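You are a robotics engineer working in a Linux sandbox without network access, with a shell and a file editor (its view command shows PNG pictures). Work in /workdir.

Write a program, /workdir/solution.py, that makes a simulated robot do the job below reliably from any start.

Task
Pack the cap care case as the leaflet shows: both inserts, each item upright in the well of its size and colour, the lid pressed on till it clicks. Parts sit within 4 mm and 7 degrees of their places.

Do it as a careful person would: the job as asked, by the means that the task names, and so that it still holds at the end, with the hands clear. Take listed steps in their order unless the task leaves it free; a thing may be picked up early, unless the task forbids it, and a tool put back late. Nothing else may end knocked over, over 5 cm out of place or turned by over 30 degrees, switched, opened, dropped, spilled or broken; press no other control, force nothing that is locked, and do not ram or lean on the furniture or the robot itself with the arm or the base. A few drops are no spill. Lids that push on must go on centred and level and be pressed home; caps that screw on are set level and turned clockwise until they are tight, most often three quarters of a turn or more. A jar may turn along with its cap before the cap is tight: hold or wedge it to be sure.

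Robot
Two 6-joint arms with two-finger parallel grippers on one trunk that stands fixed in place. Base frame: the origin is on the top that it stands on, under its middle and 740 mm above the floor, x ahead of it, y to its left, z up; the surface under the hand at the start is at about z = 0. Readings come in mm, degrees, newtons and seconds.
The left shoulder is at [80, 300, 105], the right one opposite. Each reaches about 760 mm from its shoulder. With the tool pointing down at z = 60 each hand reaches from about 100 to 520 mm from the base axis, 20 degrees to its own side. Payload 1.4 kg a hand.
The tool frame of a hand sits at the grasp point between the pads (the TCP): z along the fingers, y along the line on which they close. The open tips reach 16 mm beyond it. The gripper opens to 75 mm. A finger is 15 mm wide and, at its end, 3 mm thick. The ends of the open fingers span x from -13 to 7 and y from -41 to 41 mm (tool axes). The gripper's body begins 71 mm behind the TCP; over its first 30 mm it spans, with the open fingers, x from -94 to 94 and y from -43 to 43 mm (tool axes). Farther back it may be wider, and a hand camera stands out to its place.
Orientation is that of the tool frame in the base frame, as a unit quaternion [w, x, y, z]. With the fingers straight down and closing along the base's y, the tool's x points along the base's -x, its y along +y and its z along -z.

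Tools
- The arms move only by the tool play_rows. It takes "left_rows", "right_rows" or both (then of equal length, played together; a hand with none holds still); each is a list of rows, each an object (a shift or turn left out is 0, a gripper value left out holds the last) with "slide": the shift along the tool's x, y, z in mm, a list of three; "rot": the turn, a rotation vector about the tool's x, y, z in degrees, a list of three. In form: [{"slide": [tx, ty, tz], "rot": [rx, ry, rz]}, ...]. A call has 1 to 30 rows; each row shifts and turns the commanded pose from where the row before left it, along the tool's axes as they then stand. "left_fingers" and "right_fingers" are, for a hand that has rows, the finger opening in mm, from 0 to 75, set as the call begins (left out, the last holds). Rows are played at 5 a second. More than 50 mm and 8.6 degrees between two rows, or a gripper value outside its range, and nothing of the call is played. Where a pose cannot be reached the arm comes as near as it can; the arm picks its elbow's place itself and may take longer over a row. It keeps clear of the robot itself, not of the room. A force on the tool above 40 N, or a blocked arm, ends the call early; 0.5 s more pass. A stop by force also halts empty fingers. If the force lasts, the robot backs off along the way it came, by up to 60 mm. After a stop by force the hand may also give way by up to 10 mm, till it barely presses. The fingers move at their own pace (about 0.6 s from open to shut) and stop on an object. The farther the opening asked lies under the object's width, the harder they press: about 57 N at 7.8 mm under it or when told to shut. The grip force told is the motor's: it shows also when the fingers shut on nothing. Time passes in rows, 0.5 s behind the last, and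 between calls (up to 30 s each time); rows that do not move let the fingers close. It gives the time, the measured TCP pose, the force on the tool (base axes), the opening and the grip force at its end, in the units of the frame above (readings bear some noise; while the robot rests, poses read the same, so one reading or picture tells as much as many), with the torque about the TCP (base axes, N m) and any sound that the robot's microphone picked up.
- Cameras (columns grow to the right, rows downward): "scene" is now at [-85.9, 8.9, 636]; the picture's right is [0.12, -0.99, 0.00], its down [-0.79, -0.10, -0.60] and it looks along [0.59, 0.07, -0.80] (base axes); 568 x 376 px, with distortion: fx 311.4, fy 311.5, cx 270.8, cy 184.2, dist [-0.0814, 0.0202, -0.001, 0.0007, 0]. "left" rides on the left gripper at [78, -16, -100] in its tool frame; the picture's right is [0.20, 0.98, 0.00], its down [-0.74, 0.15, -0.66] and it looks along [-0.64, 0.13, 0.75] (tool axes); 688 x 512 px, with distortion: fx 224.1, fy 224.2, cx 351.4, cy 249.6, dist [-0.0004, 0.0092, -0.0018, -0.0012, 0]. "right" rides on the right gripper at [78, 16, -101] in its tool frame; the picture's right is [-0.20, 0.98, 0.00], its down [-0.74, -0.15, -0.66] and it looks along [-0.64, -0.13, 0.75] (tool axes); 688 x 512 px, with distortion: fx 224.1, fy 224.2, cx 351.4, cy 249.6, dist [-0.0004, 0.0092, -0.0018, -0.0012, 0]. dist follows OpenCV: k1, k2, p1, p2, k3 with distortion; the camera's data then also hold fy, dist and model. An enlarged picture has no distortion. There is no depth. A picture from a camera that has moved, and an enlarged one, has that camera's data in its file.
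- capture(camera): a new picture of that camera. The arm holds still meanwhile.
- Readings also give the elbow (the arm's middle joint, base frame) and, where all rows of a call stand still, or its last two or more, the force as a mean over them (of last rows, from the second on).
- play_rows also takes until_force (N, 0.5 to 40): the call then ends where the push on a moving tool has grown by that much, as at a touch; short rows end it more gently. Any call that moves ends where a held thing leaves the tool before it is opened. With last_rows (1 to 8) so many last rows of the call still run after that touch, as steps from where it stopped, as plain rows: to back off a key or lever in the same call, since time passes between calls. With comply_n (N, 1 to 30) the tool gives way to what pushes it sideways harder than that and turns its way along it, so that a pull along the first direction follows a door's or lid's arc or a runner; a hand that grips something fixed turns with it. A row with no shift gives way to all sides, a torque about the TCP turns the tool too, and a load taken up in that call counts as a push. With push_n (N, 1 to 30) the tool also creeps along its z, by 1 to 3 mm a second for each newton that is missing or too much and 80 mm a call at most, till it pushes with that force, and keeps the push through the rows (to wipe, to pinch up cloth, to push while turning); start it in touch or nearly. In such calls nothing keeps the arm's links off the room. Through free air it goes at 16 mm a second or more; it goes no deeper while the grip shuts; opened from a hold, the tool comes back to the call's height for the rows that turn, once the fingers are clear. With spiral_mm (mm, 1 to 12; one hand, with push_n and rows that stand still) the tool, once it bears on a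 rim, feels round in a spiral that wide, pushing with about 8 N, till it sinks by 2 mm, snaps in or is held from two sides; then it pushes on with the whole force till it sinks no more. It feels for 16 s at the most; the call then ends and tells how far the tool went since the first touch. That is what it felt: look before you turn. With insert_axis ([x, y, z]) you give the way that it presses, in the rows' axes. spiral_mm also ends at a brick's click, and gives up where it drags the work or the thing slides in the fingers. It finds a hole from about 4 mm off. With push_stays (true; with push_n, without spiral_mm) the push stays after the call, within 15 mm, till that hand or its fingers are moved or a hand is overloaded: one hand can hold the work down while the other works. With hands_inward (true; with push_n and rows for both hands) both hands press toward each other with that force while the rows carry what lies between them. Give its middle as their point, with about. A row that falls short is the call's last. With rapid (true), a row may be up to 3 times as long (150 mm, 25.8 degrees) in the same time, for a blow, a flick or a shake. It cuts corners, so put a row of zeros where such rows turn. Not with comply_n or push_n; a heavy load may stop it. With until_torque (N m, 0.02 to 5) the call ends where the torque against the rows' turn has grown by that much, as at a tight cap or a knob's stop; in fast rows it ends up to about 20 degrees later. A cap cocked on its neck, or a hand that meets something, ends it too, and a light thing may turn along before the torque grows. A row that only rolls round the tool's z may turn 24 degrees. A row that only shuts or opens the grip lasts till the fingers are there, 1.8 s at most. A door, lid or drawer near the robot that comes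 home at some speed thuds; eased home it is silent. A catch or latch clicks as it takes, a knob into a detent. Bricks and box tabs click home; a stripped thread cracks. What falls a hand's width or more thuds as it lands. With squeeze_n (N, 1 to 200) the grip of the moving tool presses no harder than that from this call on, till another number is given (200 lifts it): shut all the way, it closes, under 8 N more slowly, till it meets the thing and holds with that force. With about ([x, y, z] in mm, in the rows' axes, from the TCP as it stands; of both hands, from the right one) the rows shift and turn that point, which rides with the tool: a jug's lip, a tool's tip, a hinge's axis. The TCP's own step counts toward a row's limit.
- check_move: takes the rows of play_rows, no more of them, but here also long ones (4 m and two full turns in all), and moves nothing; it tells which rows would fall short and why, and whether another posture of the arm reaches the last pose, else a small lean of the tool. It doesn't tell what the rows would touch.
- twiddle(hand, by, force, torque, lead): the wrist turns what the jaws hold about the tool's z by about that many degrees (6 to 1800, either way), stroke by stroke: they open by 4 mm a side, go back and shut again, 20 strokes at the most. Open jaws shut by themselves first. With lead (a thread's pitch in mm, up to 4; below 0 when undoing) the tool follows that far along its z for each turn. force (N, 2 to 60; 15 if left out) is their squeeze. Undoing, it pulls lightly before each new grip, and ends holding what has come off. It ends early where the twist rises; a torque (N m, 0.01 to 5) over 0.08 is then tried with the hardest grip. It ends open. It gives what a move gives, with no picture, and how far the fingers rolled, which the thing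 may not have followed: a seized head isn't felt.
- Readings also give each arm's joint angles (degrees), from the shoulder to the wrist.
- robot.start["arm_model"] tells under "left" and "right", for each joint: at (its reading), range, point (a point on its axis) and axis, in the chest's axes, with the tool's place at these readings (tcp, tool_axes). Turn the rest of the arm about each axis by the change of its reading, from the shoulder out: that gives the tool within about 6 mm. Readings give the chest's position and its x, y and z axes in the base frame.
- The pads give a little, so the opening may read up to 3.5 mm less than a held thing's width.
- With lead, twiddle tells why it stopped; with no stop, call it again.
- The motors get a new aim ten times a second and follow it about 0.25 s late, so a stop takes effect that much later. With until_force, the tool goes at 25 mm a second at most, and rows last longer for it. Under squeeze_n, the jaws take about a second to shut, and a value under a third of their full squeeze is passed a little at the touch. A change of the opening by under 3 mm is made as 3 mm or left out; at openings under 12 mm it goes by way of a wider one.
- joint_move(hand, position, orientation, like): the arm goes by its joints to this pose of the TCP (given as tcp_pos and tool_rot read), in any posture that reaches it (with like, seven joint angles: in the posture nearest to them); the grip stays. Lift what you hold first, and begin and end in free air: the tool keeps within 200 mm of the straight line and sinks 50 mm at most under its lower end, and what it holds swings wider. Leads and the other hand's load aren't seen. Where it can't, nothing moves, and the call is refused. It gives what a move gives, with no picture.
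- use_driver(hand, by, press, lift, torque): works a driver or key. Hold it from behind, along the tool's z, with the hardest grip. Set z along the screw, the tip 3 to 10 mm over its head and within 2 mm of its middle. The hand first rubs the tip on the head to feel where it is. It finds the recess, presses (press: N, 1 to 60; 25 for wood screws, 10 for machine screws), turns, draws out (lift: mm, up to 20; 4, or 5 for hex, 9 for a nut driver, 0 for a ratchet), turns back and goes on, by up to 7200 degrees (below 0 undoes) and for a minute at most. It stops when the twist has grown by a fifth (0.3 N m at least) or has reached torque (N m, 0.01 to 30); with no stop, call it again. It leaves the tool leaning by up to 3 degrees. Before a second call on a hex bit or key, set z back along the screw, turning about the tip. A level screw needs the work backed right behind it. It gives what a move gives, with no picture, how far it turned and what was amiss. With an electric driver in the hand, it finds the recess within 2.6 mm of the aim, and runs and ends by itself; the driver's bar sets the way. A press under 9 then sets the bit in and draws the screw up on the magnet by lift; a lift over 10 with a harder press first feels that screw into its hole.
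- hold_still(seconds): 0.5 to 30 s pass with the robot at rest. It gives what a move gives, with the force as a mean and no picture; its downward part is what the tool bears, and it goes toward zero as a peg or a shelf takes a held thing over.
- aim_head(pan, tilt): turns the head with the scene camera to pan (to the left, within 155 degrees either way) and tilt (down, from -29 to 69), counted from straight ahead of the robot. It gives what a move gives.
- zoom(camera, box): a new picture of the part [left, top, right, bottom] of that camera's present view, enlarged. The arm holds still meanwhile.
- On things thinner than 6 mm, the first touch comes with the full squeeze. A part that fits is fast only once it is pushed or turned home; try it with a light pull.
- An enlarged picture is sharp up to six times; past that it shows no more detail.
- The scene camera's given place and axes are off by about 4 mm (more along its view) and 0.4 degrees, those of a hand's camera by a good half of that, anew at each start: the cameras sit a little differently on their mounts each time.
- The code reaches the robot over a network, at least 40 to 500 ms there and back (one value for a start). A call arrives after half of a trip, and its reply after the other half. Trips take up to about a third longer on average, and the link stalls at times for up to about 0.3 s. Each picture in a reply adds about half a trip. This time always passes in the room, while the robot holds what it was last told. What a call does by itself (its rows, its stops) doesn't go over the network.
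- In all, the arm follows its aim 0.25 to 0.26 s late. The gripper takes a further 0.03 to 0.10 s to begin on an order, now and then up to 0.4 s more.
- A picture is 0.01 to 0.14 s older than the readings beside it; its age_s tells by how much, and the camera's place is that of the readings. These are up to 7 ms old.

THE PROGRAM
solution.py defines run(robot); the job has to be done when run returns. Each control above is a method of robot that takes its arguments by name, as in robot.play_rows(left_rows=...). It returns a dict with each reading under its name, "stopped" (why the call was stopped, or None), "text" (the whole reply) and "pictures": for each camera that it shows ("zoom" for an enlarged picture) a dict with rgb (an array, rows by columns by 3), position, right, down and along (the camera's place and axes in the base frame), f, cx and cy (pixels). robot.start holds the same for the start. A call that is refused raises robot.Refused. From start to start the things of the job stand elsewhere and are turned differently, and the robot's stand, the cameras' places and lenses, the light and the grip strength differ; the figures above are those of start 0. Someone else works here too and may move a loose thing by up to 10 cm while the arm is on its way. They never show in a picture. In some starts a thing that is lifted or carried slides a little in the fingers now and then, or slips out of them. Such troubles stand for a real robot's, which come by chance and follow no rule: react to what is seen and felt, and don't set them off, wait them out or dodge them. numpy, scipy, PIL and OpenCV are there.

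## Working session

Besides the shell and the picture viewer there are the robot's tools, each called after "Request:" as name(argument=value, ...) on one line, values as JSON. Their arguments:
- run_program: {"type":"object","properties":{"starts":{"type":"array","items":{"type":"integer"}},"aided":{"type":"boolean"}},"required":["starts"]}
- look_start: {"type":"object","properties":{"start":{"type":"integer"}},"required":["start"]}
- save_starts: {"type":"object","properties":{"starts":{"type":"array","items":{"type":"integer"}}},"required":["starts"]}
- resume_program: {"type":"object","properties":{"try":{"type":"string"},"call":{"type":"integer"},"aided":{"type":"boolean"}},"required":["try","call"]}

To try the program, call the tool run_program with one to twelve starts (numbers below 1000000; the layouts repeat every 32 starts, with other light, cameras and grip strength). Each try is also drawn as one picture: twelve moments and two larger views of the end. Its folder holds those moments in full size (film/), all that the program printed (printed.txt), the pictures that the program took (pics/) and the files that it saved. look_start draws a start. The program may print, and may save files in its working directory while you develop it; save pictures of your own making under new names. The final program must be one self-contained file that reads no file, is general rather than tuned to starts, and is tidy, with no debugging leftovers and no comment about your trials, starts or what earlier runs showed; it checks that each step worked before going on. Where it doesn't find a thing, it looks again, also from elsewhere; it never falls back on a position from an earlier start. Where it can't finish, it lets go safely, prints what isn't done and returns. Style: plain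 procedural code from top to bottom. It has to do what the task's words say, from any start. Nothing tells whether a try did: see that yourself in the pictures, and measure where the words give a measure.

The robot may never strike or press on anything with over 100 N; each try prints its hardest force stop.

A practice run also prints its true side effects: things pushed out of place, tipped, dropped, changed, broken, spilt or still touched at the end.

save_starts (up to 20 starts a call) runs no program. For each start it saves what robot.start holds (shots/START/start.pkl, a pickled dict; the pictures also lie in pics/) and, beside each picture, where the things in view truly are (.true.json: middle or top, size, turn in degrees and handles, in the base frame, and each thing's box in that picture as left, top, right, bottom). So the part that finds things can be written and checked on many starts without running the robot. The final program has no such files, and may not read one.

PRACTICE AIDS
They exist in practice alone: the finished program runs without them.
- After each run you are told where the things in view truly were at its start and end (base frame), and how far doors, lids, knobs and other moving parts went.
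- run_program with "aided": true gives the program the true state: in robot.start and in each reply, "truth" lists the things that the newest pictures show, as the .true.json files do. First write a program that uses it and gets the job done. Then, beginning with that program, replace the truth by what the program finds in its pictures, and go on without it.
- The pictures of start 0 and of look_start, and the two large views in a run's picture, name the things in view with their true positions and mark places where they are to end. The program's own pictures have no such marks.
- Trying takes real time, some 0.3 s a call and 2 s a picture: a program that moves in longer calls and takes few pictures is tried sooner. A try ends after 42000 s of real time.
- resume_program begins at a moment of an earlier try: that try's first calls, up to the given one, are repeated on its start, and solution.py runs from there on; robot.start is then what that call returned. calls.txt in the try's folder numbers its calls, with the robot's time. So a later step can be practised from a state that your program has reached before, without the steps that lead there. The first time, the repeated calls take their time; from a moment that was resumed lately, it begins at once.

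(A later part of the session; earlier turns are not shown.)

```bash
cd /workdir && cat src/40_vision.py src/45_belief.py | tail -c +29501; cat src/50_find.py src/55_clear.py src/60_move.py
```

```text
# ---------------------------------------------------------------- finding things


def tones_at(job, view, points, blur=1.4):
    """The tones that a view shows at points of the base frame, and whether they lie in it."""
    places, inside = shown(job, view, points)
    return probe(blurred(view, blur), places), inside


def taken(job, name, points, margin=5):
    """Whether points of the table lie under some other thing."""
    out = np.zeros(len(points), bool)
    for other in set(job.frames) - {name, 'leaflet', 'pen rack'}:
        shape, local = SHAPES[other], np.abs(carry(inverse(where(job, other)), points))
        out |= (local[:, 0] < shape['a'] + margin) & (local[:, 1] < (shape['b'] or shape['a']) + margin)
    return out


def colour_score(job, view, name, poses, step):
    """How well a view shows a thing's colours at each of these poses, and other colours round its top."""
    shape = SHAPES[name]
    height, a, b, colour = shape['patch']
    spots = shape['spots'][::1 + len(shape['spots']) // 45]
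    tones, inside = tones_at(job, view, carry(poses, spots[:, :3]))
    eye = carry(inverse(poses), [camera_of(job, view)[0][:3, 3]])
    facing = inside & ((unit(eye - spots[:, :3]) * spots[:, 3:6]).sum(-1) > 0.3)
    score = (likeness(tones, spots[:, 6:], spots[:, 5] < 0.5) * facing).sum(1) / (facing.sum(1) + 2)
    for grow, sign in ((-1, 0.5), (1.5, -0.7)):
        points = contour(a + grow * step, b and b + grow * step, (a + b) / 5)[0] + height * UP
        tones, inside = tones_at(job, view, carry(poses, points))
        score += sign * (likeness(tones, tone(colour)) * inside).sum(1) / (inside.sum(1) + 2)
    return score


def prospects(job, view, name, rest, centre, radius):
    """The likeliest poses, with their scores, of a thing that rests so: one for each blob of its colour."""
    shape = SHAPES[name]
    height, a, b, colour = shape['patch']
    size, level = min(a, b or a), (height + rest[2, 3]) * UP
    step = float(np.clip(size / 5, 3, 7))
    grid = table_grid(step, centre, radius)
    tones, inside = tones_at(job, view, grid + level)
    like = likeness(tones, tone(colour)) * inside
    blob = cv2.GaussianBlur(like, (0, 0), 0.45 * size / step) - 0.7 * cv2.GaussianBlur(like, (0, 0), 1.6 * max(a, b) / step)
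    cells = grid.reshape(-1, 3)[np.argsort(-blob.ravel())[:min(4000, (blob > 0.05).sum())]]
    solids = view['arms'] + job.walls + solids_of(job, set(job.frames) - {name, 'case lid'})
    cells = cells[~hidden(cells + level, camera_of(job, view)[0][:3, 3], solids, 3) & ~taken(job, name, cells)]
    yaws = np.arange(-12, 13, 4) if name == 'leaflet' else np.arange(0, shape['period'] or 1, np.clip(500 / max(a, b), 6, 20))
    found = []
    while len(cells) and len(found) < (3 if name in BAYS else 10):
        distance = norm(cells - cells[0])
        near = cells[distance < 5.5 * step]
        poses = (standing(near[:, :1], near[:, 1:2], yaws) @ rest).reshape(-1, 4, 4)
        score = colour_score(job, view, name, poses, step)
        found.append((score.max(), poses[np.argmax(score)], view, rest))
        cells = cells[distance >= max(5.5 * step, size)]
    return found


def find(job, views, name, rests=(np.eye(4),), centre=None, radius=None):
    """The sightings of a thing in some views, best first, as (quality, pose in the base frame, view)."""
    shape, found = SHAPES[name], []
    options = [option for view in views for rest in rests for option in prospects(job, view, name, rest, centre, radius)]
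    for score, frame, view, rest in sorted(options, key=lambda option: -option[0])[:8]:
        for turn in (0, 180) if name in BAYS else (0,):
            guess = frame @ standing(0, 0, turn)
            believe(job, name, guess, doubt_of(guess, 2 + shape['extent'] / 25, 4 if shape['extent'] > 60 else 10 * bool(shape['period'])))
            fit = measure(job, view, name)
            if fit:
                camera = camera_of(job, view)[0]
                seen = camera @ fit['seen'] @ inverse(rest)
                sight = seen[:3, 3] - camera[:3, 3]
                x, y, _ = seen[:3, 3] - sight * seen[2, 3] / min(sight[2], -1)
                found.append((fit['quality'] * min(1, 0.4 + fit['share']), standing(x, y, yaw_of(seen)) @ rest, view, score, fit))
            del job.frames[name]
        if found and max(sight[0] for sight in found) > 0.7:
            break
    return sorted(found, key=lambda sight: -sight[0])


def wood_map(job, views, grid):
    """For points of the table: above zero where the views show wood, below where they show something else."""
    points = grid.reshape(-1, 3)
    score, count = np.zeros(len(points)), np.zeros(len(points))
    for view in views:
        places, bare = bare_points(job, view, points)
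        tones = probe(blurred(view, 1.4), places[bare])
        warmth = tones[:, 0] - tones[:, 2]
        score[bare] += np.clip(np.minimum(warmth - 0.39, 0.17 - np.abs(tones[:, 0] - tones[:, 1] - 0.38 * warmth)) / 0.08, -1, 1)
        count[bare] += 1
    return (score / np.maximum(count, 1)).reshape(grid.shape[:-1])


def find_walls(job, views):
    """The walls stand where the table's wood ends, ahead and to either side."""
    job.walls, grid = [], table_grid(5, np.zeros(3), 1000)[200:]
    score, xs, ys = wood_map(job, views, grid), grid[:, 0, 0], grid[0, :, 1]
    score[taken(job, None, grid.reshape(-1, 3), -5).reshape(score.shape)] = 1
    across = score[xs < 600].sum(0)
    right, left = ys[::-1][np.argmax(np.cumsum(across[::-1]))], ys[np.argmax(np.cumsum(across))]
    back = xs[np.argmax(np.cumsum(score[:, (ys > right) & (ys < left)].sum(1)))]
    job.walls = [box_planes((back, -1500, -50), (1500, 1500, 1000)), box_planes((-500, -1500, -50), (1500, right, 1000)),
                 box_planes((-500, left, -50), (1500, 1500, 1000))]


def label_side(job, view):
    """A view's vote on whether the case's label is at the side taken for its front; the better it shows a side, the louder."""
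    frame, eye = where(job, 'care case'), camera_of(job, view)[0][:3, 3]
    side = -np.sign(carry(inverse(frame), [eye])[0, 1])
    xs = np.r_[np.linspace(-48, 48, 25), np.linspace(-140, -70, 12), np.linspace(70, 140, 12)]
    points = carry(frame, [(x, -side * 99.5, z) for z in (6, 9, 12) for x in xs])
    places, inside = shown(job, view, points)
    inside &= ~hidden(points, eye, solids_of(job, job.frames) + view['arms'], 0)
    light, label = probe(blurred(view, 0.8), places)[:, 0], np.abs(np.tile(xs, 3)) < 60
    if min((inside & label).sum(), (inside & ~label).sum()) < 20:
        return 0.0
    along, up = unit(places[24] - places[0]), places[2 * len(xs) + 12] - places[12]
    contrast = np.percentile(light[inside & label], 75) - np.percentile(light[inside & ~label], 75)
    return side * (along[0] * up[1] - along[1] * up[0]) ** 2 * np.clip(contrast - 0.25, -0.25, 0.25)


def settle(job, name, frame):
    """Believe that a thing rests on the table about where it was seen."""
    believe(job, name, frame, doubt_of(frame, 5, 3))


def observe(job, view, names, least=0.5):
    """Refine what is believed of these things from a view; gives those that it confirmed."""
    confirmed = []
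    for name in names:
        fit = measure(job, view, name) if in_sight(job, view, name) else None
        if fit and fit['quality'] > least and fit['share'] > 0.3:
            learn(job, view, name, fit, doubt_of(where(job, name), 2, 2))
            confirmed.append(name)
    return confirmed


def in_sight(job, view, name):
    return name in job.frames and shown(job, view, carry(where(job, name), [SHAPES[name]['middle']]))[1][0]


# ---------------------------------------------------------------- keeping clear

PARK = np.array([0.0, -35, 80, 20, 90, 0])
CRUISE = np.array([0.0, -10, 80, 78, 90, 0])
WIDE_BERTH = 22.0
# What a hand keeps off on its own arm: the link, the ends of a rod in it, and the rod's radius.
OWN_BODY = [(0, (0, 0, -105), (0, 0, -35), 58), (1, (0, -15, 0), (0, 15, 0), 41), (1, (0, 0, 0), (0, 0, 264), 45)]


def other_hand(hand):
    return 'left' if hand == 'right' else 'right'


def bounded(planes):
    """A solid with the middle and the half sizes of a box round it."""
    centre = np.linalg.lstsq(planes[:, :3], planes[:, 3], rcond=None)[0]
    reach = planes[:, 3] - planes[:, :3] @ centre
    return planes, centre, np.minimum(0.5 * reach @ np.abs(planes[:, :3]), 1.75 * reach.max())


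def obstacles(job, hand, without=()):
    """All that a hand has to keep clear of, with the other arm parked."""
    other = other_hand(hand)
    frames = links(other, PARK)
    solids = [moved_planes(frames[link], box) for link, box in LINK_BOXES]
    solids += STAND + job.walls + solids_of(job, set(job.frames) - set(without))
    return [bounded(planes) for planes in solids]


def gaps_of(points, radii, solids, enough=40.0):
    """For each set of balls: the narrowest gap between them and the solids, up to what is enough."""
    flat, sizes = points.reshape(-1, 3), np.broadcast_to(radii, points.shape[:-1]).ravel()
    gaps = np.full(len(flat), enough)
    if len(flat):
        low, high = flat.min(0) - sizes.max() - enough, flat.max(0) + sizes.max() + enough
        for planes, centre, half in solids:
            if (centre + half > low).all() and (centre - half < high).all():
                near = np.flatnonzero(flat[:, 2] - sizes < centre[2] + half[2] + enough)
                for axis in (1, 0):
                    near = near[np.abs(flat[near, axis] - centre[axis]) - sizes[near] < half[axis] + enough]
                gaps[near] = np.minimum(gaps[near], (planes[:, :3] @ flat[near].T - planes[:, 3:]).max(0) - sizes[near])
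    return gaps.reshape(points.shape[:-1]).min(-1)


def clearance(job, hand, joints, balls, solids):
    """The narrowest gap round an arm, and round the balls that ride with its tool, for many sets of joint angles."""
    frames = true_links(job, hand, joints)
    groups = [(frames[-1], balls)] + list(zip(frames, LINK_BALLS))
    points = np.concatenate([carry(frame, group[:, :3]) for frame, group in groups], -2)
    radii = np.concatenate([group[:, 3] for _, group in groups])
    gaps = np.minimum(gaps_of(points, radii, solids), (points[..., 2] - radii).min(-1))
    for link, low, high, radius in OWN_BODY:
        local = carry(inverse(frames[link]) @ frames[-1], balls[:, :3])
        gaps = np.minimum(gaps, (norm(local - np.clip(local, low, high)) - np.minimum(balls[:, 3], 9)).min(-1) - radius)
    return gaps


def body_balls(name):
    """A thing's outside as balls in its own axes."""
    shape = SHAPES[name]
    if name in ITEMS:
        ring = contour(shape['a'], shape['b'], 8)[0]
        points = np.vstack([ring + z * UP for z in np.linspace(0, shape['height'], 7)] + [np.zeros((1, 3))])
        return np.c_[points, np.zeros(len(points))]
    a, b, top = (72, 92, INSERT_TOP) if name in BAYS else (154, 99, LID_TOP)
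    points = [contour(a, b, 9)[0] + z * UP for z in np.linspace(0, top, 2 + int(top / 30))]
    points.append([(x, y, z) for x in (-a, a) for y in (-b, b) for z in (0, top)])
    points.append([(x, y, 0 if name in BAYS else top - 2) for x in np.arange(12 - a, a, 12) for y in np.arange(12 - b, b, 12)][::1 if name in BAYS else 5])
    points = np.vstack(points)
    return np.c_[points, np.zeros(len(points))]


def loaded_balls(hand, opening, name, grip):
    """The hand and a thing that it holds with the tool posed so in the thing's axes."""
    body = body_balls(name)
    return np.vstack([hand_balls(hand, opening), np.c_[carry(inverse(grip), body[:, :3]), body[:, 3]]])


def workable(hand, joints):
    """Degrees to spare in the joints; none where the wrist would come back over the arm's base."""
    wrist = carry(inverse(links(hand, joints)[0]) @ links(hand, joints)[4], np.zeros((1, 3)))[..., 0, 0]
    return np.minimum(slack(joints), wrist - 50)


def route(job, hand, start, goal, balls, solids):
    """Joint angles to pass on a free way from start to goal, the goal included; None if none is found."""
    random = np.random.default_rng(len(job.packed))
    ends = np.array([start, goal])
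    marks = np.array([[0, 0, 0], [84, 0, -107], [-95, 0, -70], [0, 60, 0]])
    end_gaps, end_places = clearance(job, hand, ends, balls, solids), tool_of(hand, ends)[:, :3, 3]

    def passable(joints, berth):
        away = norm(tool_of(hand, joints)[:, None, :3, 3] - end_places)
        wanted = np.minimum(berth, (np.minimum(end_gaps, 0.8 * end_gaps) - 0.5 + berth / 120 * away).min(1))
        return (clearance(job, hand, joints, balls, solids) >= wanted) & (workable(hand, joints) > min(2, workable(hand, ends).min() - 1))

    for berth, count in ((WIDE_BERTH, 30), (WIDE_BERTH / 2, 120), (WIDE_BERTH / 4, 300)):
        nodes = [ends]
        for end in ends:
            tool = tool_of(hand, end)
            nodes.append(joints_of(hand, pose(np.outer((20, 40, 70, 100), UP)) @ tool))
            nodes.append(joints_of(hand, tool @ pose(np.outer((-25, -50, -90), UP))))
            high = np.r_[end[0], CRUISE[1:5], end[5]]
            nodes.append(np.linspace(end, high, 5)[1:])
            toward = end + (high - end) * random.uniform(0, 1, (count, 1)) ** 2
            nodes.append(toward + random.normal(size=(count, 6)) * [14, 14, 16, 22, 14, 25] * random.uniform(0.1, 1.2, (count, 1)))
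        between = np.linspace(start, goal, count)
        between[:, 1:5] += (CRUISE + random.normal(size=(count, 6)) * 14 - between)[:, 1:5] * random.uniform(0.3, 1.2, (count, 1))
        nodes = np.vstack(nodes + [between])
        nodes = nodes[(np.arange(len(nodes)) < 2) | passable(nodes, berth)]
        places = carry(tool_of(hand, nodes), marks)
        lengths = np.maximum(norm(places[:, None] - places).max(-1), 2.5 * np.abs(nodes[:, None] - nodes).max(-1))
        costs, tried = lengths + 40, set()
        while len(tried) < 5 * count:
            before = dijkstra(costs, indices=0, return_predecessors=True)[1]
            if before[1] < 0:
                break
            way = [1]
            while way[0]:
                way.insert(0, before[way[0]])
            for i, j in zip(way, way[1:]):
                if (i, j) not in tried:
                    tried.add((i, j))
                    line = np.linspace(nodes[i], nodes[j], int(lengths[i, j] / max(berth / 2, 7)) + 3)[1:-1]
                    if not (passable(line[::4], berth).all() and passable(line, berth).all()):
                        costs[i, j] = costs[j, i] = 0
                        break
            else:
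                return nodes[way[1:]]
    return None


# ---------------------------------------------------------------- moving


def take_reply(job, reply):
    job.reply = reply
    for hand in HANDS:
        note_joints(job, hand, tool_read(reply, hand))
        job.openings[hand] = reply[hand + '_opening']


def play(job, hand, aims, **options):
    """Command the tool through these poses; false if the robot stopped on the way or fell short.

    job.aims keeps the commanded axes, in which rows count, and the place that the tool has truly got to.
    """
    if 'fingers' in options:
        options[hand + '_fingers'] = float(np.clip(options.pop('fingers'), 0, 75))
    for first in range(0, len(aims), 30):
        rows, last = [], job.aims[hand]
        for aim in aims[first:first + 30]:
            step = step_of(inverse(last) @ aim).round(1)
            rows.append(dict(slide=step[:3].tolist(), rot=step[3:].tolist()))
            last = last @ nudge(step)
        take_reply(job, job.robot.play_rows(**{hand + '_rows': rows}, **options))
        miss = step_of(inverse(last) @ tool_read(job.reply, hand))
        job.aims[hand] = last @ nudge(np.r_[miss[:3], miss[3:] * (0.2 if norm(miss[3:]) < 3 else 1)])
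        if job.reply['stopped'] or norm(miss[:3]) > 25 or norm(miss[3:]) > 10:
            return False
    return True


def glide(job, hand, tools, pace, **options):
    """Take the tool in straight lines through these true poses, by so many mm a row."""
    aims, read = [job.aims[hand]], tool_of(hand, job.joints[hand])
    for goal in tool_of(hand, joints_for(job, hand, np.reshape(tools, (-1, 4, 4)))):
        step = step_of(inverse(read) @ goal)
        count = int(max(norm(step[:3]) / pace, norm(step[3:]) / 4)) + 1
        aims += list(aims[-1] @ nudge(np.outer(np.arange(1, count + 1) / count, step)))
        read = goal
    return play(job, hand, aims[1:], **options)


def follow(job, hand, waypoints, **options):
    """Go by the joints through these joint angles, slowing down at each."""
    aims, last = [], joints_of(hand, job.aims[hand])
    for joints in waypoints:
        count = len(joint_line(hand, last, joints)) + 2
        shares = np.cumsum(np.r_[0.35, 0.7, np.ones(max(count - 3, 0)), 0.7, 0.25])
        aims += list(tool_of(hand, last + np.outer(shares / shares[-1], joints - last)))
        last = joints
    return play(job, hand, aims, **options)


def held_balls(job, hand, opening):
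    for name in job.frames:
        if job.parents[name] == hand:
            return loaded_balls(hand, opening, name, inverse(where(job, name)) @ true_tool(job, hand)), [name]
    return hand_balls(hand, opening), []


def travel(job, hand, goal, berth=0.0, **options):
    """Take an arm along a free way to these joint angles, with the other one parked.

    With a berth, it stops short of them where the gap round it falls under that.
    """
    other = other_hand(hand)
    if np.abs(job.joints[other] - PARK).max() > 6 and np.abs(goal - PARK).max() > 0 and not travel(job, other, PARK):
        return False
    balls, held = held_balls(job, hand, max(job.openings[hand], options.get('fingers', 0)))
    solids = obstacles(job, hand, held)
    way = route(job, hand, job.joints[hand], goal, balls, solids)
    if way is not None and berth:
        line = np.concatenate([np.linspace(a, b, 41)[1:] for a, b in zip([job.joints[hand], *way], way)])
        away = norm(tool_of(hand, line)[:, :3, 3] - tool_of(hand, goal)[:3, 3])
        last = np.flatnonzero((clearance(job, hand, line, balls, solids) > berth) | (away > 90)).max(initial=0)
        way = [*way[:last // 40], line[last]]
    return way is not None and follow(job, hand, way, **options)
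```

```bash
cd /workdir && cat src/65_plan.py src/70_survey.py
```

```text
# ---------------------------------------------------------------- choosing grips

TILTS = (-38, -30, -22, -12, 0, 8, 16, 24, 31, 38, 44, 50)
LEANS = (0, -8, 8, -16, 16, -24, 24, -32, 32)
GAPE, RELEASE = 16.0, 7.0
NEVER = 1e3


def turns_of(name):
    """The turns that leave a thing alike, as a column."""
    return standing(0, 0, np.arange(0, 360, SHAPES[name]['period'] or 15))[:, None]


def grips_of(name):
    """Tool poses in a thing's axes, by turn and by kind; each kind's width and cost.

    The tool tilts about the line on which the fingers close. On a handle it may also lean across that line, to reach farther.
    """
    shape = SHAPES[name]
    if name in BAYS:
        holds = [(yaw, INSERT_TOP, 12, lean, 0.0) for yaw in (90, 270) for lean in LEANS]
        holds += [(yaw, INSERT_TOP, 32, 0, 1.5) for yaw in (0, 180)]
    elif name == 'case lid':
        holds = [(0, LID_TOP, 24, lean, 0.0) for lean in LEANS]
    elif shape['b']:
        holds = [(yaw, INSERT_TOP + up, 2 * shape[side], 0, cost + up / 6)
                 for yaw, side, cost in ((90, 'a', 0.0), (0, 'b', 0.8)) for up in (0, 5)]
    elif ITEMS[name][6] == 'bottle':
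        holds = [(0, 30, 30, 0, 0.0), (0, 55, 20.6, 0, 1.2)]
    else:
        holds = [(0, max(INSERT_TOP, shape['height'] - 32) + up, 2 * shape['a'], 0, up / 6) for up in (0, 5)]
    poses, widths, costs = [], [], []
    for (yaw, level, width, lean, cost), tilt in itertools.product(holds, TILTS):
        turn = grip_turn(0, tilt)
        tips = pose([0, 0, level + 3.5 + (width / 2 + 6.5) * abs(np.sin(np.radians(lean)))], spin(2, yaw) @ spin(0, lean))
        poses.append(tips @ pose(-(FINGER_POINTS @ turn[2]).min() * UP, turn))
        widths.append(width)
        costs.append(cost + ((tilt - 5) / 35) ** 2 + lean ** 2 / 130)
    return SimpleNamespace(poses=turns_of(name) @ np.array(poses), widths=np.array(widths), costs=np.array(costs), kinds=range(len(poses)))


def aloft(job, hand, name, tool, grip, rise):
    """The pose of a tool with a thing in its grip, raised so far; where the wrist can't bend for that, the thing hangs aslant."""
    shape, frame = SHAPES[name], tool @ inverse(grip)
    foot = list(itertools.product((-shape['a'], shape['a']), (-shape['b'], shape['b']), [0]))
    ease = np.clip(1.6 * (joints_for(job, hand, lifted(tool, rise))[..., 3:4] - 80), 0, 18)
    axis = unit(np.cross(tool[..., :3, 3] - arm_base(hand), UP))
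    held = pose(frame[..., :3, 3]) @ nudge(np.concatenate([0 * axis, ease * axis], -1)) @ pose(rot=frame[..., :3, :3])
    dip = carry(frame, foot)[..., 2].min(-1) - carry(held, foot)[..., 2].min(-1)
    return pose((rise + dip)[..., None] * UP) @ held @ grip


def backed_off(name, tool, share=1.0):
    """The tool drawn up, square to the line on which the fingers close, till they are clear of the thing."""
    across = tool[..., :3, 1]
    return pose(share * (58 if 'bottle' in name else 40 if name in ITEMS else 33) * unit(UP - across * across[..., 2:])) @ tool


def rise_of(name, frame, solids):
    """How far a thing has to go straight up from this pose to be free of what stands round it."""
    body, rises = body_balls(name), np.array([22.0, 33, 43, 55, 67, 79, 97])
    gaps = gaps_of(carry(pose(np.outer(rises, UP)) @ frame, body[:, :3]), body[:, 3], solids, 11.5)
    return rises[np.argmax(gaps - rises / 200)]


def strain(job, hand, name, tools):
    """The joint angles at tool poses and on the way back from them, and how awkward these are."""
    joints = joints_for(job, hand, np.array([backed_off(name, tools, share) for share in (0, 0.5, 1)]))
    spare = workable(hand, joints)
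    costs = (np.maximum(20 - spare[:2], 0) ** 2).mean(0) / 60 + (joints[0, ..., 5] / 110) ** 2 + ((joints[0, ..., 4] - 90) / 50) ** 2
    return joints, np.where(spare.min(0) > 2, costs, NEVER)


def station(job, hand, name, grips, frame, gape, kinds=True):
    """What it costs to take a thing, or to let it go, at this pose: for each kind of grip, at its best turn."""
    solids = obstacles(job, hand, [name])
    itself = [bounded(moved_planes(frame, planes)) for planes in SHAPES[name]['solids']]
    rise, tools = rise_of(name, frame, solids), frame @ grips.poses
    joints, costs = strain(job, hand, name, tools)
    joints = np.concatenate([joints, [joints_for(job, hand, aloft(job, hand, name, tools, grips.poses, rise))]])
    if gape == RELEASE and frame[2, 3] > 3:
        costs += (np.maximum(150 - lean_of(tools), 0) / 10) ** 2 + 75 * tools[..., 2, 1] ** 2
    costs = np.where(kinds & (workable(hand, joints[-1]) > 2), costs, NEVER)
    for width in set(grips.widths):
        for stage in range(4):
            pick = (costs < NEVER) & (grips.widths == width)
            if pick.any():
                balls = hand_balls(hand, width + gape * (stage < 3))
                costs[pick] += NEVER * (clearance(job, hand, joints[stage, pick], balls, solids + itself * (stage < 3)) < 1)
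        pick = (costs < NEVER) & (grips.widths == width)
        if pick.any():
            room = clearance(job, hand, joints_for(job, hand, lifted(tools[pick], 6)), hand_balls(hand, width + gape), solids)
            costs[pick] += np.maximum(9.5 - room, 0) / 3
    best = costs.argmin(0), np.arange(len(grips.widths))
    return SimpleNamespace(hand=hand, frame=frame, rise=rise, costs=costs[best], grips=grips.poses[best], above=joints[-1][best])


def place_of(name):
    """What a thing is to end on, and its pose there."""
    if name in ITEMS:
        return ITEMS[name][0], standing(*ITEMS[name][1:3])
    return 'care case', standing(BAYS[name], 0, 0, CASE_FLOOR) if name in BAYS else standing(0, 0, 0, LID_SEAT)


def best_leg(job, name, grips, pairs, parent):
    """The cheapest way to carry a thing between a pair of stations for which a route is found."""
    options = [(grips.costs[kind] + take.costs[kind] + put.costs[kind] + 2 * job.mishaps.count((name, take.hand, grips.kinds[kind])),
                kind, take, put)
               for take, put in pairs for kind in range(len(grips.costs))]
    for cost, kind, take, put in sorted(options, key=lambda option: option[0])[:4]:
        if cost >= NEVER:
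            break
        hand, grip, width = take.hand, take.grips[kind], grips.widths[kind]
        target = put.frame @ put.grips[kind] @ inverse(grip)
        balls = loaded_balls(hand, width, name, grip)
        if route(job, hand, take.above[kind], put.above[kind], balls, obstacles(job, hand, [name])) is not None:
            return SimpleNamespace(name=name, hand=hand, kind=grips.kinds[kind], grip=grip, width=width, lift=take.rise, rise=put.rise,
                                   parent=parent, target=inverse(where(job, parent)) @ target, cost=cost)
    return None


def stopovers(job, name):
    """Upright poses where a thing may stand for a while, the room round each, and what it then rides on."""
    shape, grid = SHAPES[name], table_grid(5)
    points = grid.reshape(-1, 3) + 8 * UP
    free = cv2.resize(job.bare, grid.shape[1::-1]).ravel() > -0.5
    case = moved_planes(where(job, 'care case'), box_planes((-154, -99, 0), (154, 99, CASE_TOP)))
    for planes in STAND + TURRETS + job.walls + solids_of(job, set(job.frames) - {name}) + [case]:
        free &= (planes[:, :3] @ points.T - planes[:, 3:]).max(0) > 0
    distance = 5 * cv2.distanceTransform(np.uint8(free.reshape(grid.shape[:2])), cv2.DIST_L2, 5) - 3
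    x, y, _ = grid[::4, ::4][distance[::4, ::4] > min(shape['a'], shape['b'] or shape['a'])].T
    frames = standing(x[:, None], y[:, None], np.arange(0, shape['period'] or 1, 15 if name in LARGE else 30)).reshape(-1, 4, 4)
    frames = frames[np.minimum(*[norm(frames[:, :2, 3] - arm_base(hand)[:2]) for hand in HANDS]) < 560]
    outline = np.vstack([contour(shape['a'] * part, shape['b'] * part, 12)[0] for part in ((1, 0.6, 0.2) if name in LARGE else (1,))])
    room = probe(distance, (carry(frames, outline) - grid[0, 0])[..., 1::-1] / 5).min(-1)
    frames, room = frames[room > 8], np.minimum(room[room > 8], 60)
    bays = [standing(x, 0, turn, CASE_FLOOR) for insert, x in BAYS.items() for turn in (0, 180) if name in BAYS and insert not in job.packed]
    frames = np.concatenate([frames, where(job, 'care case') @ np.reshape(bays, (-1, 4, 4))])
    return frames, np.r_[room, [8] * len(bays)], [None] * len(room) + ['care case'] * len(bays)


def hope_of(job, name, grips, ends, frames):
    """A quick guess at the cost of a leg between one of some stations and each of many poses."""
    hope = np.full(len(frames), NEVER)
    for end in ends:
        kinds = np.argsort(end.costs + grips.costs)[:min(10, (end.costs < NEVER).sum())]
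        near = norm(frames[:, :2, 3] - arm_base(end.hand)[:2]) < 600
        if len(kinds) and near.any():
            costs = strain(job, end.hand, name, frames[near, None, None] @ grips.poses[::1 + len(grips.poses) // 12, kinds])[1].min(1)
            hope[near] = np.minimum(hope[near], (costs + end.costs[kinds] + grips.costs[kinds]).min(1))
    return hope


def plan(job, name):
    """The next leg of a thing's way to its place: straight there if it can be, else to where it can be taken anew."""
    usual, (parent, local), holder = grips_of(name), place_of(name), job.parents[name]
    grips, place = usual, where(job, parent) @ local
    puts = [station(job, hand, name, usual, place, RELEASE) for hand in HANDS]
    if holder in HANDS:
        grip = inverse(where(job, name)) @ true_tool(job, holder)
        grips = SimpleNamespace(poses=turns_of(name) @ grip, widths=np.array([job.openings[holder] + 1]), costs=np.zeros(1), kinds=['held'])
        takes = [SimpleNamespace(hand=holder, rise=0, costs=np.zeros(1), grips=[grip], above=[job.joints[holder]])]
        pairs = [(takes[0], station(job, holder, name, grips, place, RELEASE))] * ((name, holder, 'held') not in job.mishaps[-1:])
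    else:
        takes = [station(job, hand, name, usual, where(job, name), GAPE) for hand in HANDS]
        pairs = zip(takes, puts)
    best = best_leg(job, name, grips, pairs, parent)
    if best and best.cost < 6 or min(min(end.costs.min() for end in ends) for ends in (takes, puts)) >= NEVER:
        return best
    frames, room, parents = stopovers(job, name)
    chosen = np.flatnonzero((np.random.default_rng(0).random(len(frames)) < 2500 / len(frames)) | (room == 8))
    frames, room = frames[chosen], room[chosen]
    hope = hope_of(job, name, grips, takes, frames) + hope_of(job, name, usual, puts, frames) + 20 / room
    least = best.cost - 1 if best else NEVER
    for _ in range(25):
        if not len(hope) or hope.min() >= least:
            break
        index = np.argmin(hope)
        frame = frames[index]
        hope[(norm(frames[:, :3, 3] - frame[:3, 3]) < 45) & (np.abs(wrap(yaw_of(frames) - yaw_of(frame))) < 20)] = NEVER
        onward = 20 / room[index] + min((station(job, put.hand, name, usual, frame, GAPE, put.costs < NEVER).costs + put.costs + usual.costs).min()
                                        for put in puts)
        if onward < least:
            pairs = [(take, station(job, take.hand, name, grips, frame, RELEASE, take.costs < NEVER)) for take in takes]
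            leg = best_leg(job, name, grips, pairs, parents[chosen[index]])
            if leg and leg.cost + onward < least:
                best, least = leg, leg.cost + onward - 1.5
    return best


# ---------------------------------------------------------------- the first look round

PENS = [name for name in ITEMS if ITEMS[name][6] == 'pen']
LARGE = ['care case', 'case lid', 'grey insert', 'green insert', 'leaflet']
SMALL = sorted(ITEMS, key=lambda name: name == 'black fabric pen')
IN_RACK = lifted(np.eye(4), 4.0)
ASIDE = np.array([0.0, 15, 40, 80, 90, 0])
OVERLOOKS = np.array([[0.0, -22, 96, 86, 90, 0], [45, -22, 96, 86, 100, -40]])
SURE = 0.52


def sweep(job, pans):
    """Views of the table from the head: for each pan, a far and a near one."""
    lens, views = job.lenses['scene'], []
    for pan in pans:
        job.robot.aim_head(pan=pan, tilt=58)
        views += [enlarge(job, 'scene', [lens['cx'], lens['cy'] + shift * lens['f']], 620 / lens['f']) for shift in (-0.22, 0.22)]
        if abs(pan) < 30:
            views.append(look_all(job, 'scene'))
    return views


def spot(job, views, names):
    """Find those of the named things whose place is not known."""
    for name in [name for name in names if name not in job.frames]:
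        pens = [where(job, pen)[:3, 3] for pen in PENS if pen in job.frames]
        near = np.mean(pens, 0) if name == 'black fabric pen' and pens else None
        chosen = [view for view in views if ('dist' in view) == (name == 'care case') or view['camera'] in HANDS]
        found = find(job, chosen, name, [IN_RACK if name in PENS else np.eye(4)], near, 130)
        if found and found[0][0] > SURE:
            settle(job, name, found[0][1])
    if 'pen rack' not in job.frames and all(pen in job.frames for pen in PENS):
        places = np.array([where(job, pen)[:2, 3] for pen in PENS])
        along = np.linalg.svd(places - places.mean(0))[2][0]
        settle(job, 'pen rack', standing(*places.mean(0), np.degrees(np.arctan2(along[1], along[0]))))


def survey(job):
    """Park the arms, find everything, and learn how the cameras and the arms are off. Gives what was not found."""
    for hand in HANDS:
        joints = job.joints[hand]
        follow(job, hand, [np.array([joints[0], -10, 72, 80, 90, joints[5]]), np.array([0, -25, 80, 70, 90, 0]), PARK])
    views = sweep(job, (66, 22, -22, -66))
    spot(job, views, LARGE)
    find_walls(job, views)
    spot(job, views, SMALL)
    for hand, side in HANDS.items():
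        if any(name not in job.frames for name in LARGE + SMALL) and travel(job, hand, ASIDE):
            more = sweep(job, (-85 * side, -55 * side, -20 * side))
            spot(job, more, LARGE + SMALL)
            views += more
    for hand in HANDS:
        if np.abs(job.joints[hand] - PARK).max() > 6:
            travel(job, hand, PARK)
    for name in LARGE[:4]:
        if name in job.frames:
            views.append(look(job, 'scene', carry(where(job, name), [SHAPES[name]['middle']])[0], SHAPES[name]['extent']))
    for view in views:
        if 'dist' not in view:
            observe(job, view, SMALL + LARGE[:4] + ['pen rack'])
    find_walls(job, views)
    job.bare = wood_map(job, views, table_grid(10))
    if 'care case' not in job.frames:
        return ['care case']
    votes = sum(label_side(job, view) for view in views)
    for hand, joints in itertools.product(HANDS, OVERLOOKS):
        if travel(job, hand, joints):
            view = look_all(job, hand)
            if observe(job, view, SMALL + LARGE[:4], 0.58):
                spot(job, [view], LARGE + SMALL)
                votes += label_side(job, view)
    if votes < 0:
        turn_round(job, 'care case')
    return [name for name in LARGE[:4] + SMALL if name not in job.frames]
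```

```bash
cd /workdir && cat src/80_handle.py src/90_run.py spy.py e16.py e18.py h8.py
```

```text
# ---------------------------------------------------------------- picking up and putting down

SQUEEZE, UNSURE = 25.0, 3.0
SLIP = np.diag([3, 3, 3, 4, 4, 4]) ** 2


def work_fingers(job, hand, opening, **options):
    return play(job, hand, [job.aims[hand]], fingers=opening, **options)


def close_look(job, camera, name):
    shape = SHAPES[name]
    return look(job, camera, carry(where(job, name), [shape['middle']])[0], shape['extent'] + 15)


def grade(fit):
    return fit['grade'] if fit else 0.0


def check(job, view, name, *chances):
    """Refine what is believed of a thing, which may have been displaced by one of the chances; false if it isn't seen."""
    best, loose = measure(job, view, name), chances[0]
    for chance in chances:
        if grade(best) < 0.7:
            fit = measure(job, view, name, chance)
            if grade(fit) > grade(best) + 0.03:
                best, loose = fit, chance
    if grade(best) < 0.5:
        return False
    learn(job, view, name, best, loose)
    return True


def forget(job, name):
    """A thing is not where it was believed to be."""
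    job.last_seen[name] = where(job, name)
    del job.frames[name], job.parents[name]


def differs(first, second, shift, turn):
    step = step_of(inverse(first) @ second)
    return norm(step[:3]) > shift or norm(step[3:]) > turn


def grip_on(job, leg):
    return inverse(where(job, leg.name)) @ true_tool(job, leg.hand)


def holds(job, leg):
    """Whether the fingers still have the thing between them."""
    if abs(job.openings[leg.hand] - leg.width) < 6.5:
        return True
    forget(job, leg.name)
    return False


def centre_on(job, hand, name):
    """The fingers hold a thing in their middle: that tells how the hand's camera is seated."""
    slots = np.r_[np.arange(STATES)[SLOTS[hand]][22:], np.arange(STATES)[SLOTS[name]]]
    trials = job.errors[slots] + 0.01 * np.eye(13, 12, -1)
    held = job.mounts[hand] @ nudge(trials[:, :6]) @ job.frames[name] @ nudge(trials[:, 6:])
    offsets = carry(held, [inverse(held[0])[2, 3] * UP])[:, 0, 1]
    slope = np.zeros((1, STATES))
    slope[0, slots] = (offsets[1:] - offsets[0]) / 0.01
    insist(job, slope, -offsets[:1], [0.4])


def doubt_at(job, hand, joints, name):
    """How many mm a hand may be off from a thing when it comes to these joint angles."""
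    there = SimpleNamespace(**{**vars(job), 'joints': {hand: joints}})
    slope = sighting(there, {'camera': hand}, name)[1][:3]
    return np.trace(slope @ job.cov @ slope.T) ** 0.5


def take(job, leg):
    """Pick a thing up; false if that didn't go as planned."""
    hand, name = leg.hand, leg.name
    frame = where(job, name)

    def tool_for(share):
        return backed_off(name, where(job, name) @ leg.grip, share)

    def still_there():
        if not check(job, close_look(job, hand, name), name, doubt_of(frame, 5, 5)):
            forget(job, name)
        return name in job.frames and not differs(frame, where(job, name), 7, 8)

    if doubt_at(job, hand, joints_for(job, hand, tool_for(1)), name) > UNSURE:
        if not travel(job, hand, joints_for(job, hand, tool_for(1)), 22, fingers=leg.width + GAPE):
            return False
        check(job, close_look(job, hand, name), name, doubt_of(frame, 2, 2))
    if not (travel(job, hand, joints_for(job, hand, tool_for(1)), fingers=leg.width + GAPE) and still_there()):
        return False
    if differs(tool_for(1), true_tool(job, hand), 3, 3):
        glide(job, hand, tool_for(1), 5)
    if not (glide(job, hand, tool_for(0.45), 6) and still_there() and glide(job, hand, tool_for(0), 6)):
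        return False
    if not differs(tool_for(0), true_tool(job, hand), 6, 4):
        work_fingers(job, hand, 0, squeeze_n=200 if name in LARGE else SQUEEZE)
    if not holds(job, leg):
        work_fingers(job, hand, leg.width + GAPE)
        glide(job, hand, backed_off(name, true_tool(job, hand)), 8)
        return False
    tool = true_tool(job, hand)
    loosen(job, name, doubt_of(frame, 1.5, 2, 0.5, 0.7))
    hand_over(job, name, hand)
    glide(job, hand, [lifted(tool, leg.lift - 10), aloft(job, hand, name, tool, grip_on(job, leg), leg.lift)], 6)
    if not holds(job, leg) or not check(job, close_look(job, hand, name), name, SLIP, 9 * SLIP):
        return False
    centre_on(job, hand, name)
    return not differs(leg.grip, grip_on(job, leg), 5, 6)


def put(job, leg):
    """Carry the held thing to the end of its leg and let it go there; false if that didn't go as planned."""
    hand, name, shape = leg.hand, leg.name, SHAPES[leg.name]
    rim = {'care case': CASE_TOP - leg.target[2, 3], None: 3}.get(leg.parent, INSERT_TOP)

    def target():
        return where(job, leg.parent) @ leg.target

    def tool_for(height):
        return lifted(target(), height) @ grip_on(job, leg)

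    def miss():
        return step_of(inverse(target()) @ where(job, name))

    def aim(both):
        """See the thing and what it is to go into from the hand, and from the head too if need be."""
        unseen = {name, leg.parent} - {None}
        for camera in (hand, 'scene'):
            if camera == hand or unseen or both:
                view = look(job, camera, (target()[:3, 3] + where(job, name)[:3, 3]) / 2 + 25 * UP, shape['extent'] + 35)
                if not holds(job, leg):
                    return False
                if check(job, view, name, SLIP, 9 * SLIP):
                    unseen.discard(name)
                if leg.parent and check(job, view, leg.parent, doubt_of(where(job, leg.parent), 3, 1.5)):
                    unseen.discard(leg.parent)
        return not unseen and not differs(grip, grip_on(job, leg), 5, 6)

    grip, wary = grip_on(job, leg), name in LARGE or not leg.parent
    for berth in (22, 0):
        above = joints_for(job, hand, aloft(job, hand, name, tool_for(0), grip_on(job, leg), leg.rise))
        if not berth or doubt_at(job, hand, above, leg.parent or 'care case') > UNSURE:
            arrived = travel(job, hand, above, berth)
            if not (holds(job, leg) and arrived and aim(wary)):
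                return False
    glide(job, hand, tool_for(rim + 5), 4)
    for attempt in range(4):
        for count, tolerance in enumerate(np.linspace(0.8, 1.3, 5) if leg.parent else [4]):
            if not aim(count == 0 and (wary or attempt > 0)):
                return False
            if norm(miss()[:2]) + np.radians(abs(miss()[5])) * shape['b'] / 2 < tolerance and miss()[2] > rim:
                break
            glide(job, hand, [tool_for(rim + 10), tool_for(rim + 5)], 3)
        glide(job, hand, tool_for(rim - 7), 2.5)
        if miss()[2] < rim - 3 or not leg.parent:
            for _ in range(2):
                if miss()[2] > 1.5:
                    glide(job, hand, tool_for(-1.5), 3, until_force=15)
            if miss()[2] < (8 if name == 'case lid' or not leg.parent else 4):
                break
        glide(job, hand, [tool_for(rim + 15), tool_for(rim + 7)], 3)
    else:
        job.mishaps.append((name, hand, 'held'))
        return False
    believe(job, name, target(), doubt_of(target(), *((0.7, 1) if leg.parent else (3, 2))), leg.parent)
    work_fingers(job, hand, leg.width + RELEASE)
    glide(job, hand, backed_off(name, true_tool(job, hand)), 8)
    if not check(job, close_look(job, hand, name), name, SLIP):
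        forget(job, name)
        return False
    return True


# ---------------------------------------------------------------- the job

STEPS = [['balm jar', 'paste jar', 'wax jar'], ['proofer bottle', 'rinse bottle', 'wash bottle'],
         ['stain soap', 'felt brush', 'sweatband tape', 'suede eraser', 'lint refill'], PENS]


def in_place(job, name):
    parent, local = place_of(name)
    if job.parents.get(name) != parent:
        return False
    seen, period = inverse(where(job, parent) @ local) @ where(job, name), SHAPES[name]['period']
    return norm(seen[:3, 3]) < 3 and lean_of(seen) < 5 and (not period or abs(wrap(yaw_of(seen), period)) < 5)


def search(job, name):
    for hand in HANDS:
        if np.abs(job.joints[hand] - PARK).max() > 6:
            travel(job, hand, PARK)
    if name in job.last_seen:
        spot(job, [look(job, 'scene', job.last_seen[name][:3, 3] * [1, 1, 0], 220)], [name])
    if name not in job.frames:
        spot(job, sweep(job, (66, 22, -22, -66)), [name])
    return name in job.frames


def pack(job, name):
    """Bring one thing to its place, whatever happens on the way."""
    for _ in range(10):
        if name not in job.frames and not search(job, name):
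            return False
        if in_place(job, name):
            job.packed.append(name)
            return True
        leg = plan(job, name)
        if leg is None:
            return False
        if not ((job.parents[name] in HANDS or take(job, leg)) and put(job, leg)) and leg.kind != 'held':
            job.mishaps.insert(0, (name, leg.hand, leg.kind))
    return False


def order_of(job):
    inserts = sorted(BAYS, key=lambda name: -(where(job, 'care case') @ place_of(name)[1])[1, 3])
    return inserts + sum(STEPS, [])




import pickle,time,traceback,os,glob
np.set_printoptions(precision=1,suppress=True,linewidth=170)
class Spy:
    """dev only: logs every call"""
    def __init__(s,robot,n=0): s.r=robot;s.n=n;s.start=robot.start;s.Refused=robot.Refused;s.log=[('start',{},robot.start)];s.truth={t['name']:t for t in robot.start.get('truth',[])};s.job=None
    def __getattr__(s,k):
        def f(**kw):
            s.n+=1
            r=getattr(s.r,k)(**kw);s.log.append((k,kw,{a:b for a,b in r.items() if a!='pictures' or KEEP}))
            for t in r.get('truth',[]):
                o=s.truth.get(t['name']);j=s.job
                if o and j and norm(np.subtract(o['centre'],t['centre']))>2.5 and t['name']!=getattr(j,'now',None):
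                    note(j,'MOVED',t['name'],o['centre'],o['yaw'],'->',t['centre'],t['yaw'],'tilt',t['tilt'])
                s.truth[t['name']]=t
            if s.job and r.get('stopped'): note(s.job,'STOP',r['stopped'][:110])
            if s.job:
                for l in r.get('text','').split('\n'):
                    if any(w in l for w in ('sound','would','short','click','thud','left the','heard')) and l!=r.get('stopped'): note(s.job,'TEXT',l[:160])
            return r
        return f
KEEP=False
def tpose(t): return standing(t['centre'][0],t['centre'][1],t['yaw'],t['foot_top_z'][0])
def jobstate(job): return {k:v for k,v in vars(job).items() if k!='robot'}
def snap(job):
    st=jobstate(job);st['reply']={k:v for k,v in st['reply'].items() if k!='pictures'}
    pickle.dump((st,job.robot.truth),open(f'snap{job.robot.n}.pkl','wb'));note(job,'snap')
def begin(robot):
    """fresh job, or the one saved at the call that this run resumes from"""
    if robot.start.get('time_s',1)==0:
        job=new_job(Spy(robot));job.robot.job=job
        return job,False
    d,n=open('/workdir/resume.txt').read().split()
    st,T=pickle.load(open(f'/workdir/runs/{d}/snap{n}.pkl','rb'))
    spy=Spy(robot,int(n));spy.truth.update(T)
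    job=SimpleNamespace(robot=spy,**{**jobstate(new_job(spy)),**st}) if 'pictures' in robot.start and len(robot.start['pictures'])==3 else SimpleNamespace(robot=spy,**{'mishaps':[],'last_seen':{},**st})
    spy.job=job
    return job,True
def finish(job):
    pickle.dump(job.robot.log,open('log.pkl','wb'));pickle.dump((jobstate(job),job.robot.truth),open('job.pkl','wb'))
def note(job,*a):
    with open('notes.txt','a') as f: print(f'[{job.robot.n}]',*a,file=f)
def tru(job,n):
    t=job.robot.truth.get(n);return t and (t['centre'],t['yaw'],t['tilt'])
def tiltof(G): return float(np.degrees(np.arctan2(-G[2,0],-G[2,2])))
_check,_plan,_take,_put,_glide,_pack,_forget,_travel,_centre_on,_measure=check,plan,take,put,glide,pack,forget,travel,centre_on,measure
FITS=[]
def measure(job,view,name,*a):
    f=_measure(job,view,name,*a);FITS.append(f);return f
def check(job,view,name,*a):
    FITS.clear();b=where(job,name);c=camera_of(job,view)[0];st={k:(v.copy() if hasattr(v,'copy') else v) for k,v in jobstate(job).items()}
    r=_check(job,view,name,*a)
    note(job,'  check' if r else '  CHECK FAILED',view['camera'],name,' '.join(f"{grade(f):.2f}/{f['share']:.1f}" if f else '-' for f in FITS),step_of(inverse(b)@where(job,name)),f"cam {norm(carry(camera_of(job,view)[0]@inverse(c),[b[:3,3]])[0]-b[:3,3]):.1f}")
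    if not r or max(map(grade,FITS))<.6:
        st.pop('lenses');st.pop('reply')
        pickle.dump((st,{k:v for k,v in view.items() if k not in('tones','smooth')},name,a,job.robot.truth.get(name)),open(f'weak{job.robot.n}_{name[:4]}.pkl','wb'))
    return r
def plan(job,name):
    t=time.process_time();leg=_plan(job,name)
    if leg: note(job,'PLAN',name,leg.hand,leg.kind,f'tilt {tiltof(leg.grip):.0f} lean {np.degrees(np.arcsin(leg.grip[2,1])):.0f} w {leg.width:.0f} cost {leg.cost:.1f}',leg.parent,leg.target[:3,3],f'{time.process_time()-t:.0f}s',tru(job,name),where(job,name)[:3,3])
    else: note(job,'NO PLAN',name,tru(job,name),where(job,name)[:3,3])
    return leg
def take(job,leg):
    job.leg=None;r=_take(job,leg);note(job,'take' if r else 'TAKE FAILED',job.openings[leg.hand],tru(job,leg.name),step_of(inverse(leg.grip)@grip_on(job,leg)) if leg.name in job.frames else '');return r
def put(job,leg):
    job.leg=leg;r=_put(job,leg);job.leg=None;note(job,'put' if r else 'PUT FAILED',tru(job,leg.name),where(job,leg.name)[:3,3] if leg.name in job.frames else '');return r
def glide(job,hand,tools,*a,**k):
    leg=getattr(job,'leg',None);m=lambda:step_of(inverse(where(job,leg.parent)@leg.target)@where(job,leg.name))
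    on=leg and job.parents.get(leg.name)==hand
    if on: b=m();want=step_of(inverse(where(job,leg.parent)@leg.target)@np.reshape(tools,(-1,4,4))[-1]@inverse(grip_on(job,leg)))[2]
    r=_glide(job,hand,tools,*a,**k)
    if on: note(job,f'  glide to {want:.0f}',b,'->',m(),job.reply[hand+'_ft_force'])
    else: note(job,'  glide err',step_of(inverse(np.reshape(tools,(-1,4,4))[-1])@true_tool(job,hand)))
    return r
def travel(job,hand,goal,*a,**k):
    r=_travel(job,hand,goal,*a,**k)
    if not r: note(job,'TRAVEL FAILED',hand,goal,job.joints[hand])
    return r
_doubt_at=doubt_at
def doubt_at(job,*a):
    r=_doubt_at(job,*a);note(job,f"  doubt {r:.1f}");return r
def forget(job,name): note(job,'FORGET',name,tru(job,name));_forget(job,name)
def pack(job,name):
    job.now=name;r=_pack(job,name);job.now=None;note(job,'PACKED' if r else 'NOT PACKED',name,tru(job,name));snap(job);return r
def run(robot):
    job,res=begin(robot)
    try:
        if not res: print('missing',survey(job));snap(job)
        bad=[n for n in order_of(job) if n not in job.packed and not (place_of(n)[0] in job.packed+['care case'] and not any(p in HANDS for p in job.parents.values()) and pack(job,n))]
        print('not packed',bad,'mishaps',job.mishaps,job.robot.n)
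    finally: finish(job)
def run(robot):
    job,res=begin(robot)
    try:
        if not res: print('missing',survey(job));snap(job)
        n='case lid'
        if job.parents.get(n)!='care case':
            job.now=n
            for _ in range(4):
                leg=plan(job,n)
                if leg is None: break
                if (job.parents[n] in HANDS or take(job,leg)) and put(job,leg) and leg.parent: break
                if n not in job.frames and not search(job,n): return
            snap(job)
        if job.parents.get(n)!='care case': return
        top=carry(where(job,n),[94*UP])[0]
        hand=min(HANDS,key=lambda h:abs(norm((top-arm_base(h))[:2])-300))
        tw=top-arm_base(hand);turn=grip_turn(np.degrees(np.arctan2(tw[1],tw[0])),11);tool=pose(top-turn@[7,0,16],turn)
        travel(job,hand,joints_for(job,hand,lifted(tool,22)))
        work_fingers(job,hand,0,squeeze_n=200)
        note(job,'lid',(inverse(where(job,'care case'))@where(job,n))[:3,3],tru(job,n))
        glide(job,hand,lifted(tool,-2),3)
        for k in range(14):
            job.aims[hand]=job.aims[hand] if k==0 else A
            A=lifted(job.aims[hand],-4)
            play(job,hand,[lifted(A,2),A,A,A])
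            note(job,'press',4*k+4,step_of(inverse(tool)@true_tool(job,hand)),job.reply[hand+'_ft_force'],job.reply['text'][-150:].replace('\n','/') if 'click' in job.reply['text'] else '')
            if job.reply['stopped'] or 'click' in job.reply['text']: break
        job.aims[hand]=A
        play(job,hand,[lifted(A,z) for z in np.linspace(0,4*k+30,8)])
        for cam in(hand,'scene'):
            v=close_look(job,cam,n);check(job,v,'care case',SLIP/4);check(job,v,n,SLIP)
            note(job,'lid',step_of(inverse(where(job,'care case'))@where(job,n)),tru(job,n),job.robot.truth.get(n))
        travel(job,hand,PARK)
    finally: finish(job)
from rp import *
ORDER=[n for n in ITEMS if n!='lint refill' and n not in PENS]+['lint refill']+PENS+['case lid']
def tiltof(G): return float(np.degrees(np.arctan2(-G[2,0],-G[2,2])))
def sim(s,verbose=False):
    job,T=loadjob(rundir(s,'01[567]'));out=[];t0=time.time();job.mishaps=[]
    if s==34: job.walls[0][3,3]=-740
    if s==52: settle(job,"lint refill",standing(349,-680))
    for n in sorted(BAYS,key=lambda n:-(where(job,'care case')@place_of(n)[1])[1,3])+ORDER:
        for hop in range(4):
            t=time.time();leg=plan(job,n);p,l=place_of(n)
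            if leg is None:
                g=grips_of(n)
                ok=[[int((station(job,h,n,g,f,gp).costs<NEVER).sum()) for h in HANDS] for f,gp,ls in ((where(job,n),GAPE,LEANS if n in LARGE else (0,)),(where(job,p)@l,RELEASE,(0,)))]
                out.append(f'FAIL {n} {ok} at {where(job,n)[:2,3].round()} {yaw_of(where(job,n)):.0f}');believe(job,n,where(job,p)@l,np.eye(6),p);break
            lean=abs(np.degrees(np.arcsin(leg.grip[2,1])))
            done=leg.parent==p and norm(leg.target[:3,3]-l[:3,3])<1 and (n not in BAYS or abs(yaw_of(leg.target))<1)
            if verbose: print(n,leg.hand,'tilt',round(tiltof(leg.grip)),'lean',round(lean),'w',leg.width,'cost',round(leg.cost,1),leg.parent,leg.lift,leg.rise,round(time.time()-t,1))
            elif not done or leg.cost>5 or lean>1: out.append(f'{n[:5]}:{"" if done else "R" if leg.parent is None else "B"}{leg.hand[0]} t{tiltof(leg.grip):.0f}{f" L{lean:.0f}" if lean>1 else ""} c{leg.cost:.1f}')
            believe(job,n,where(job,leg.parent)@leg.target,np.eye(6),leg.parent)
            if done: break
        job.packed.append(n)
    print(s,s%32,f'{time.time()-t0:.0f}s',' | '.join(out),flush=True)
if __name__=='__main__':
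    for s in sys.argv[1:]: sim(int(s),len(sys.argv)==2)
```

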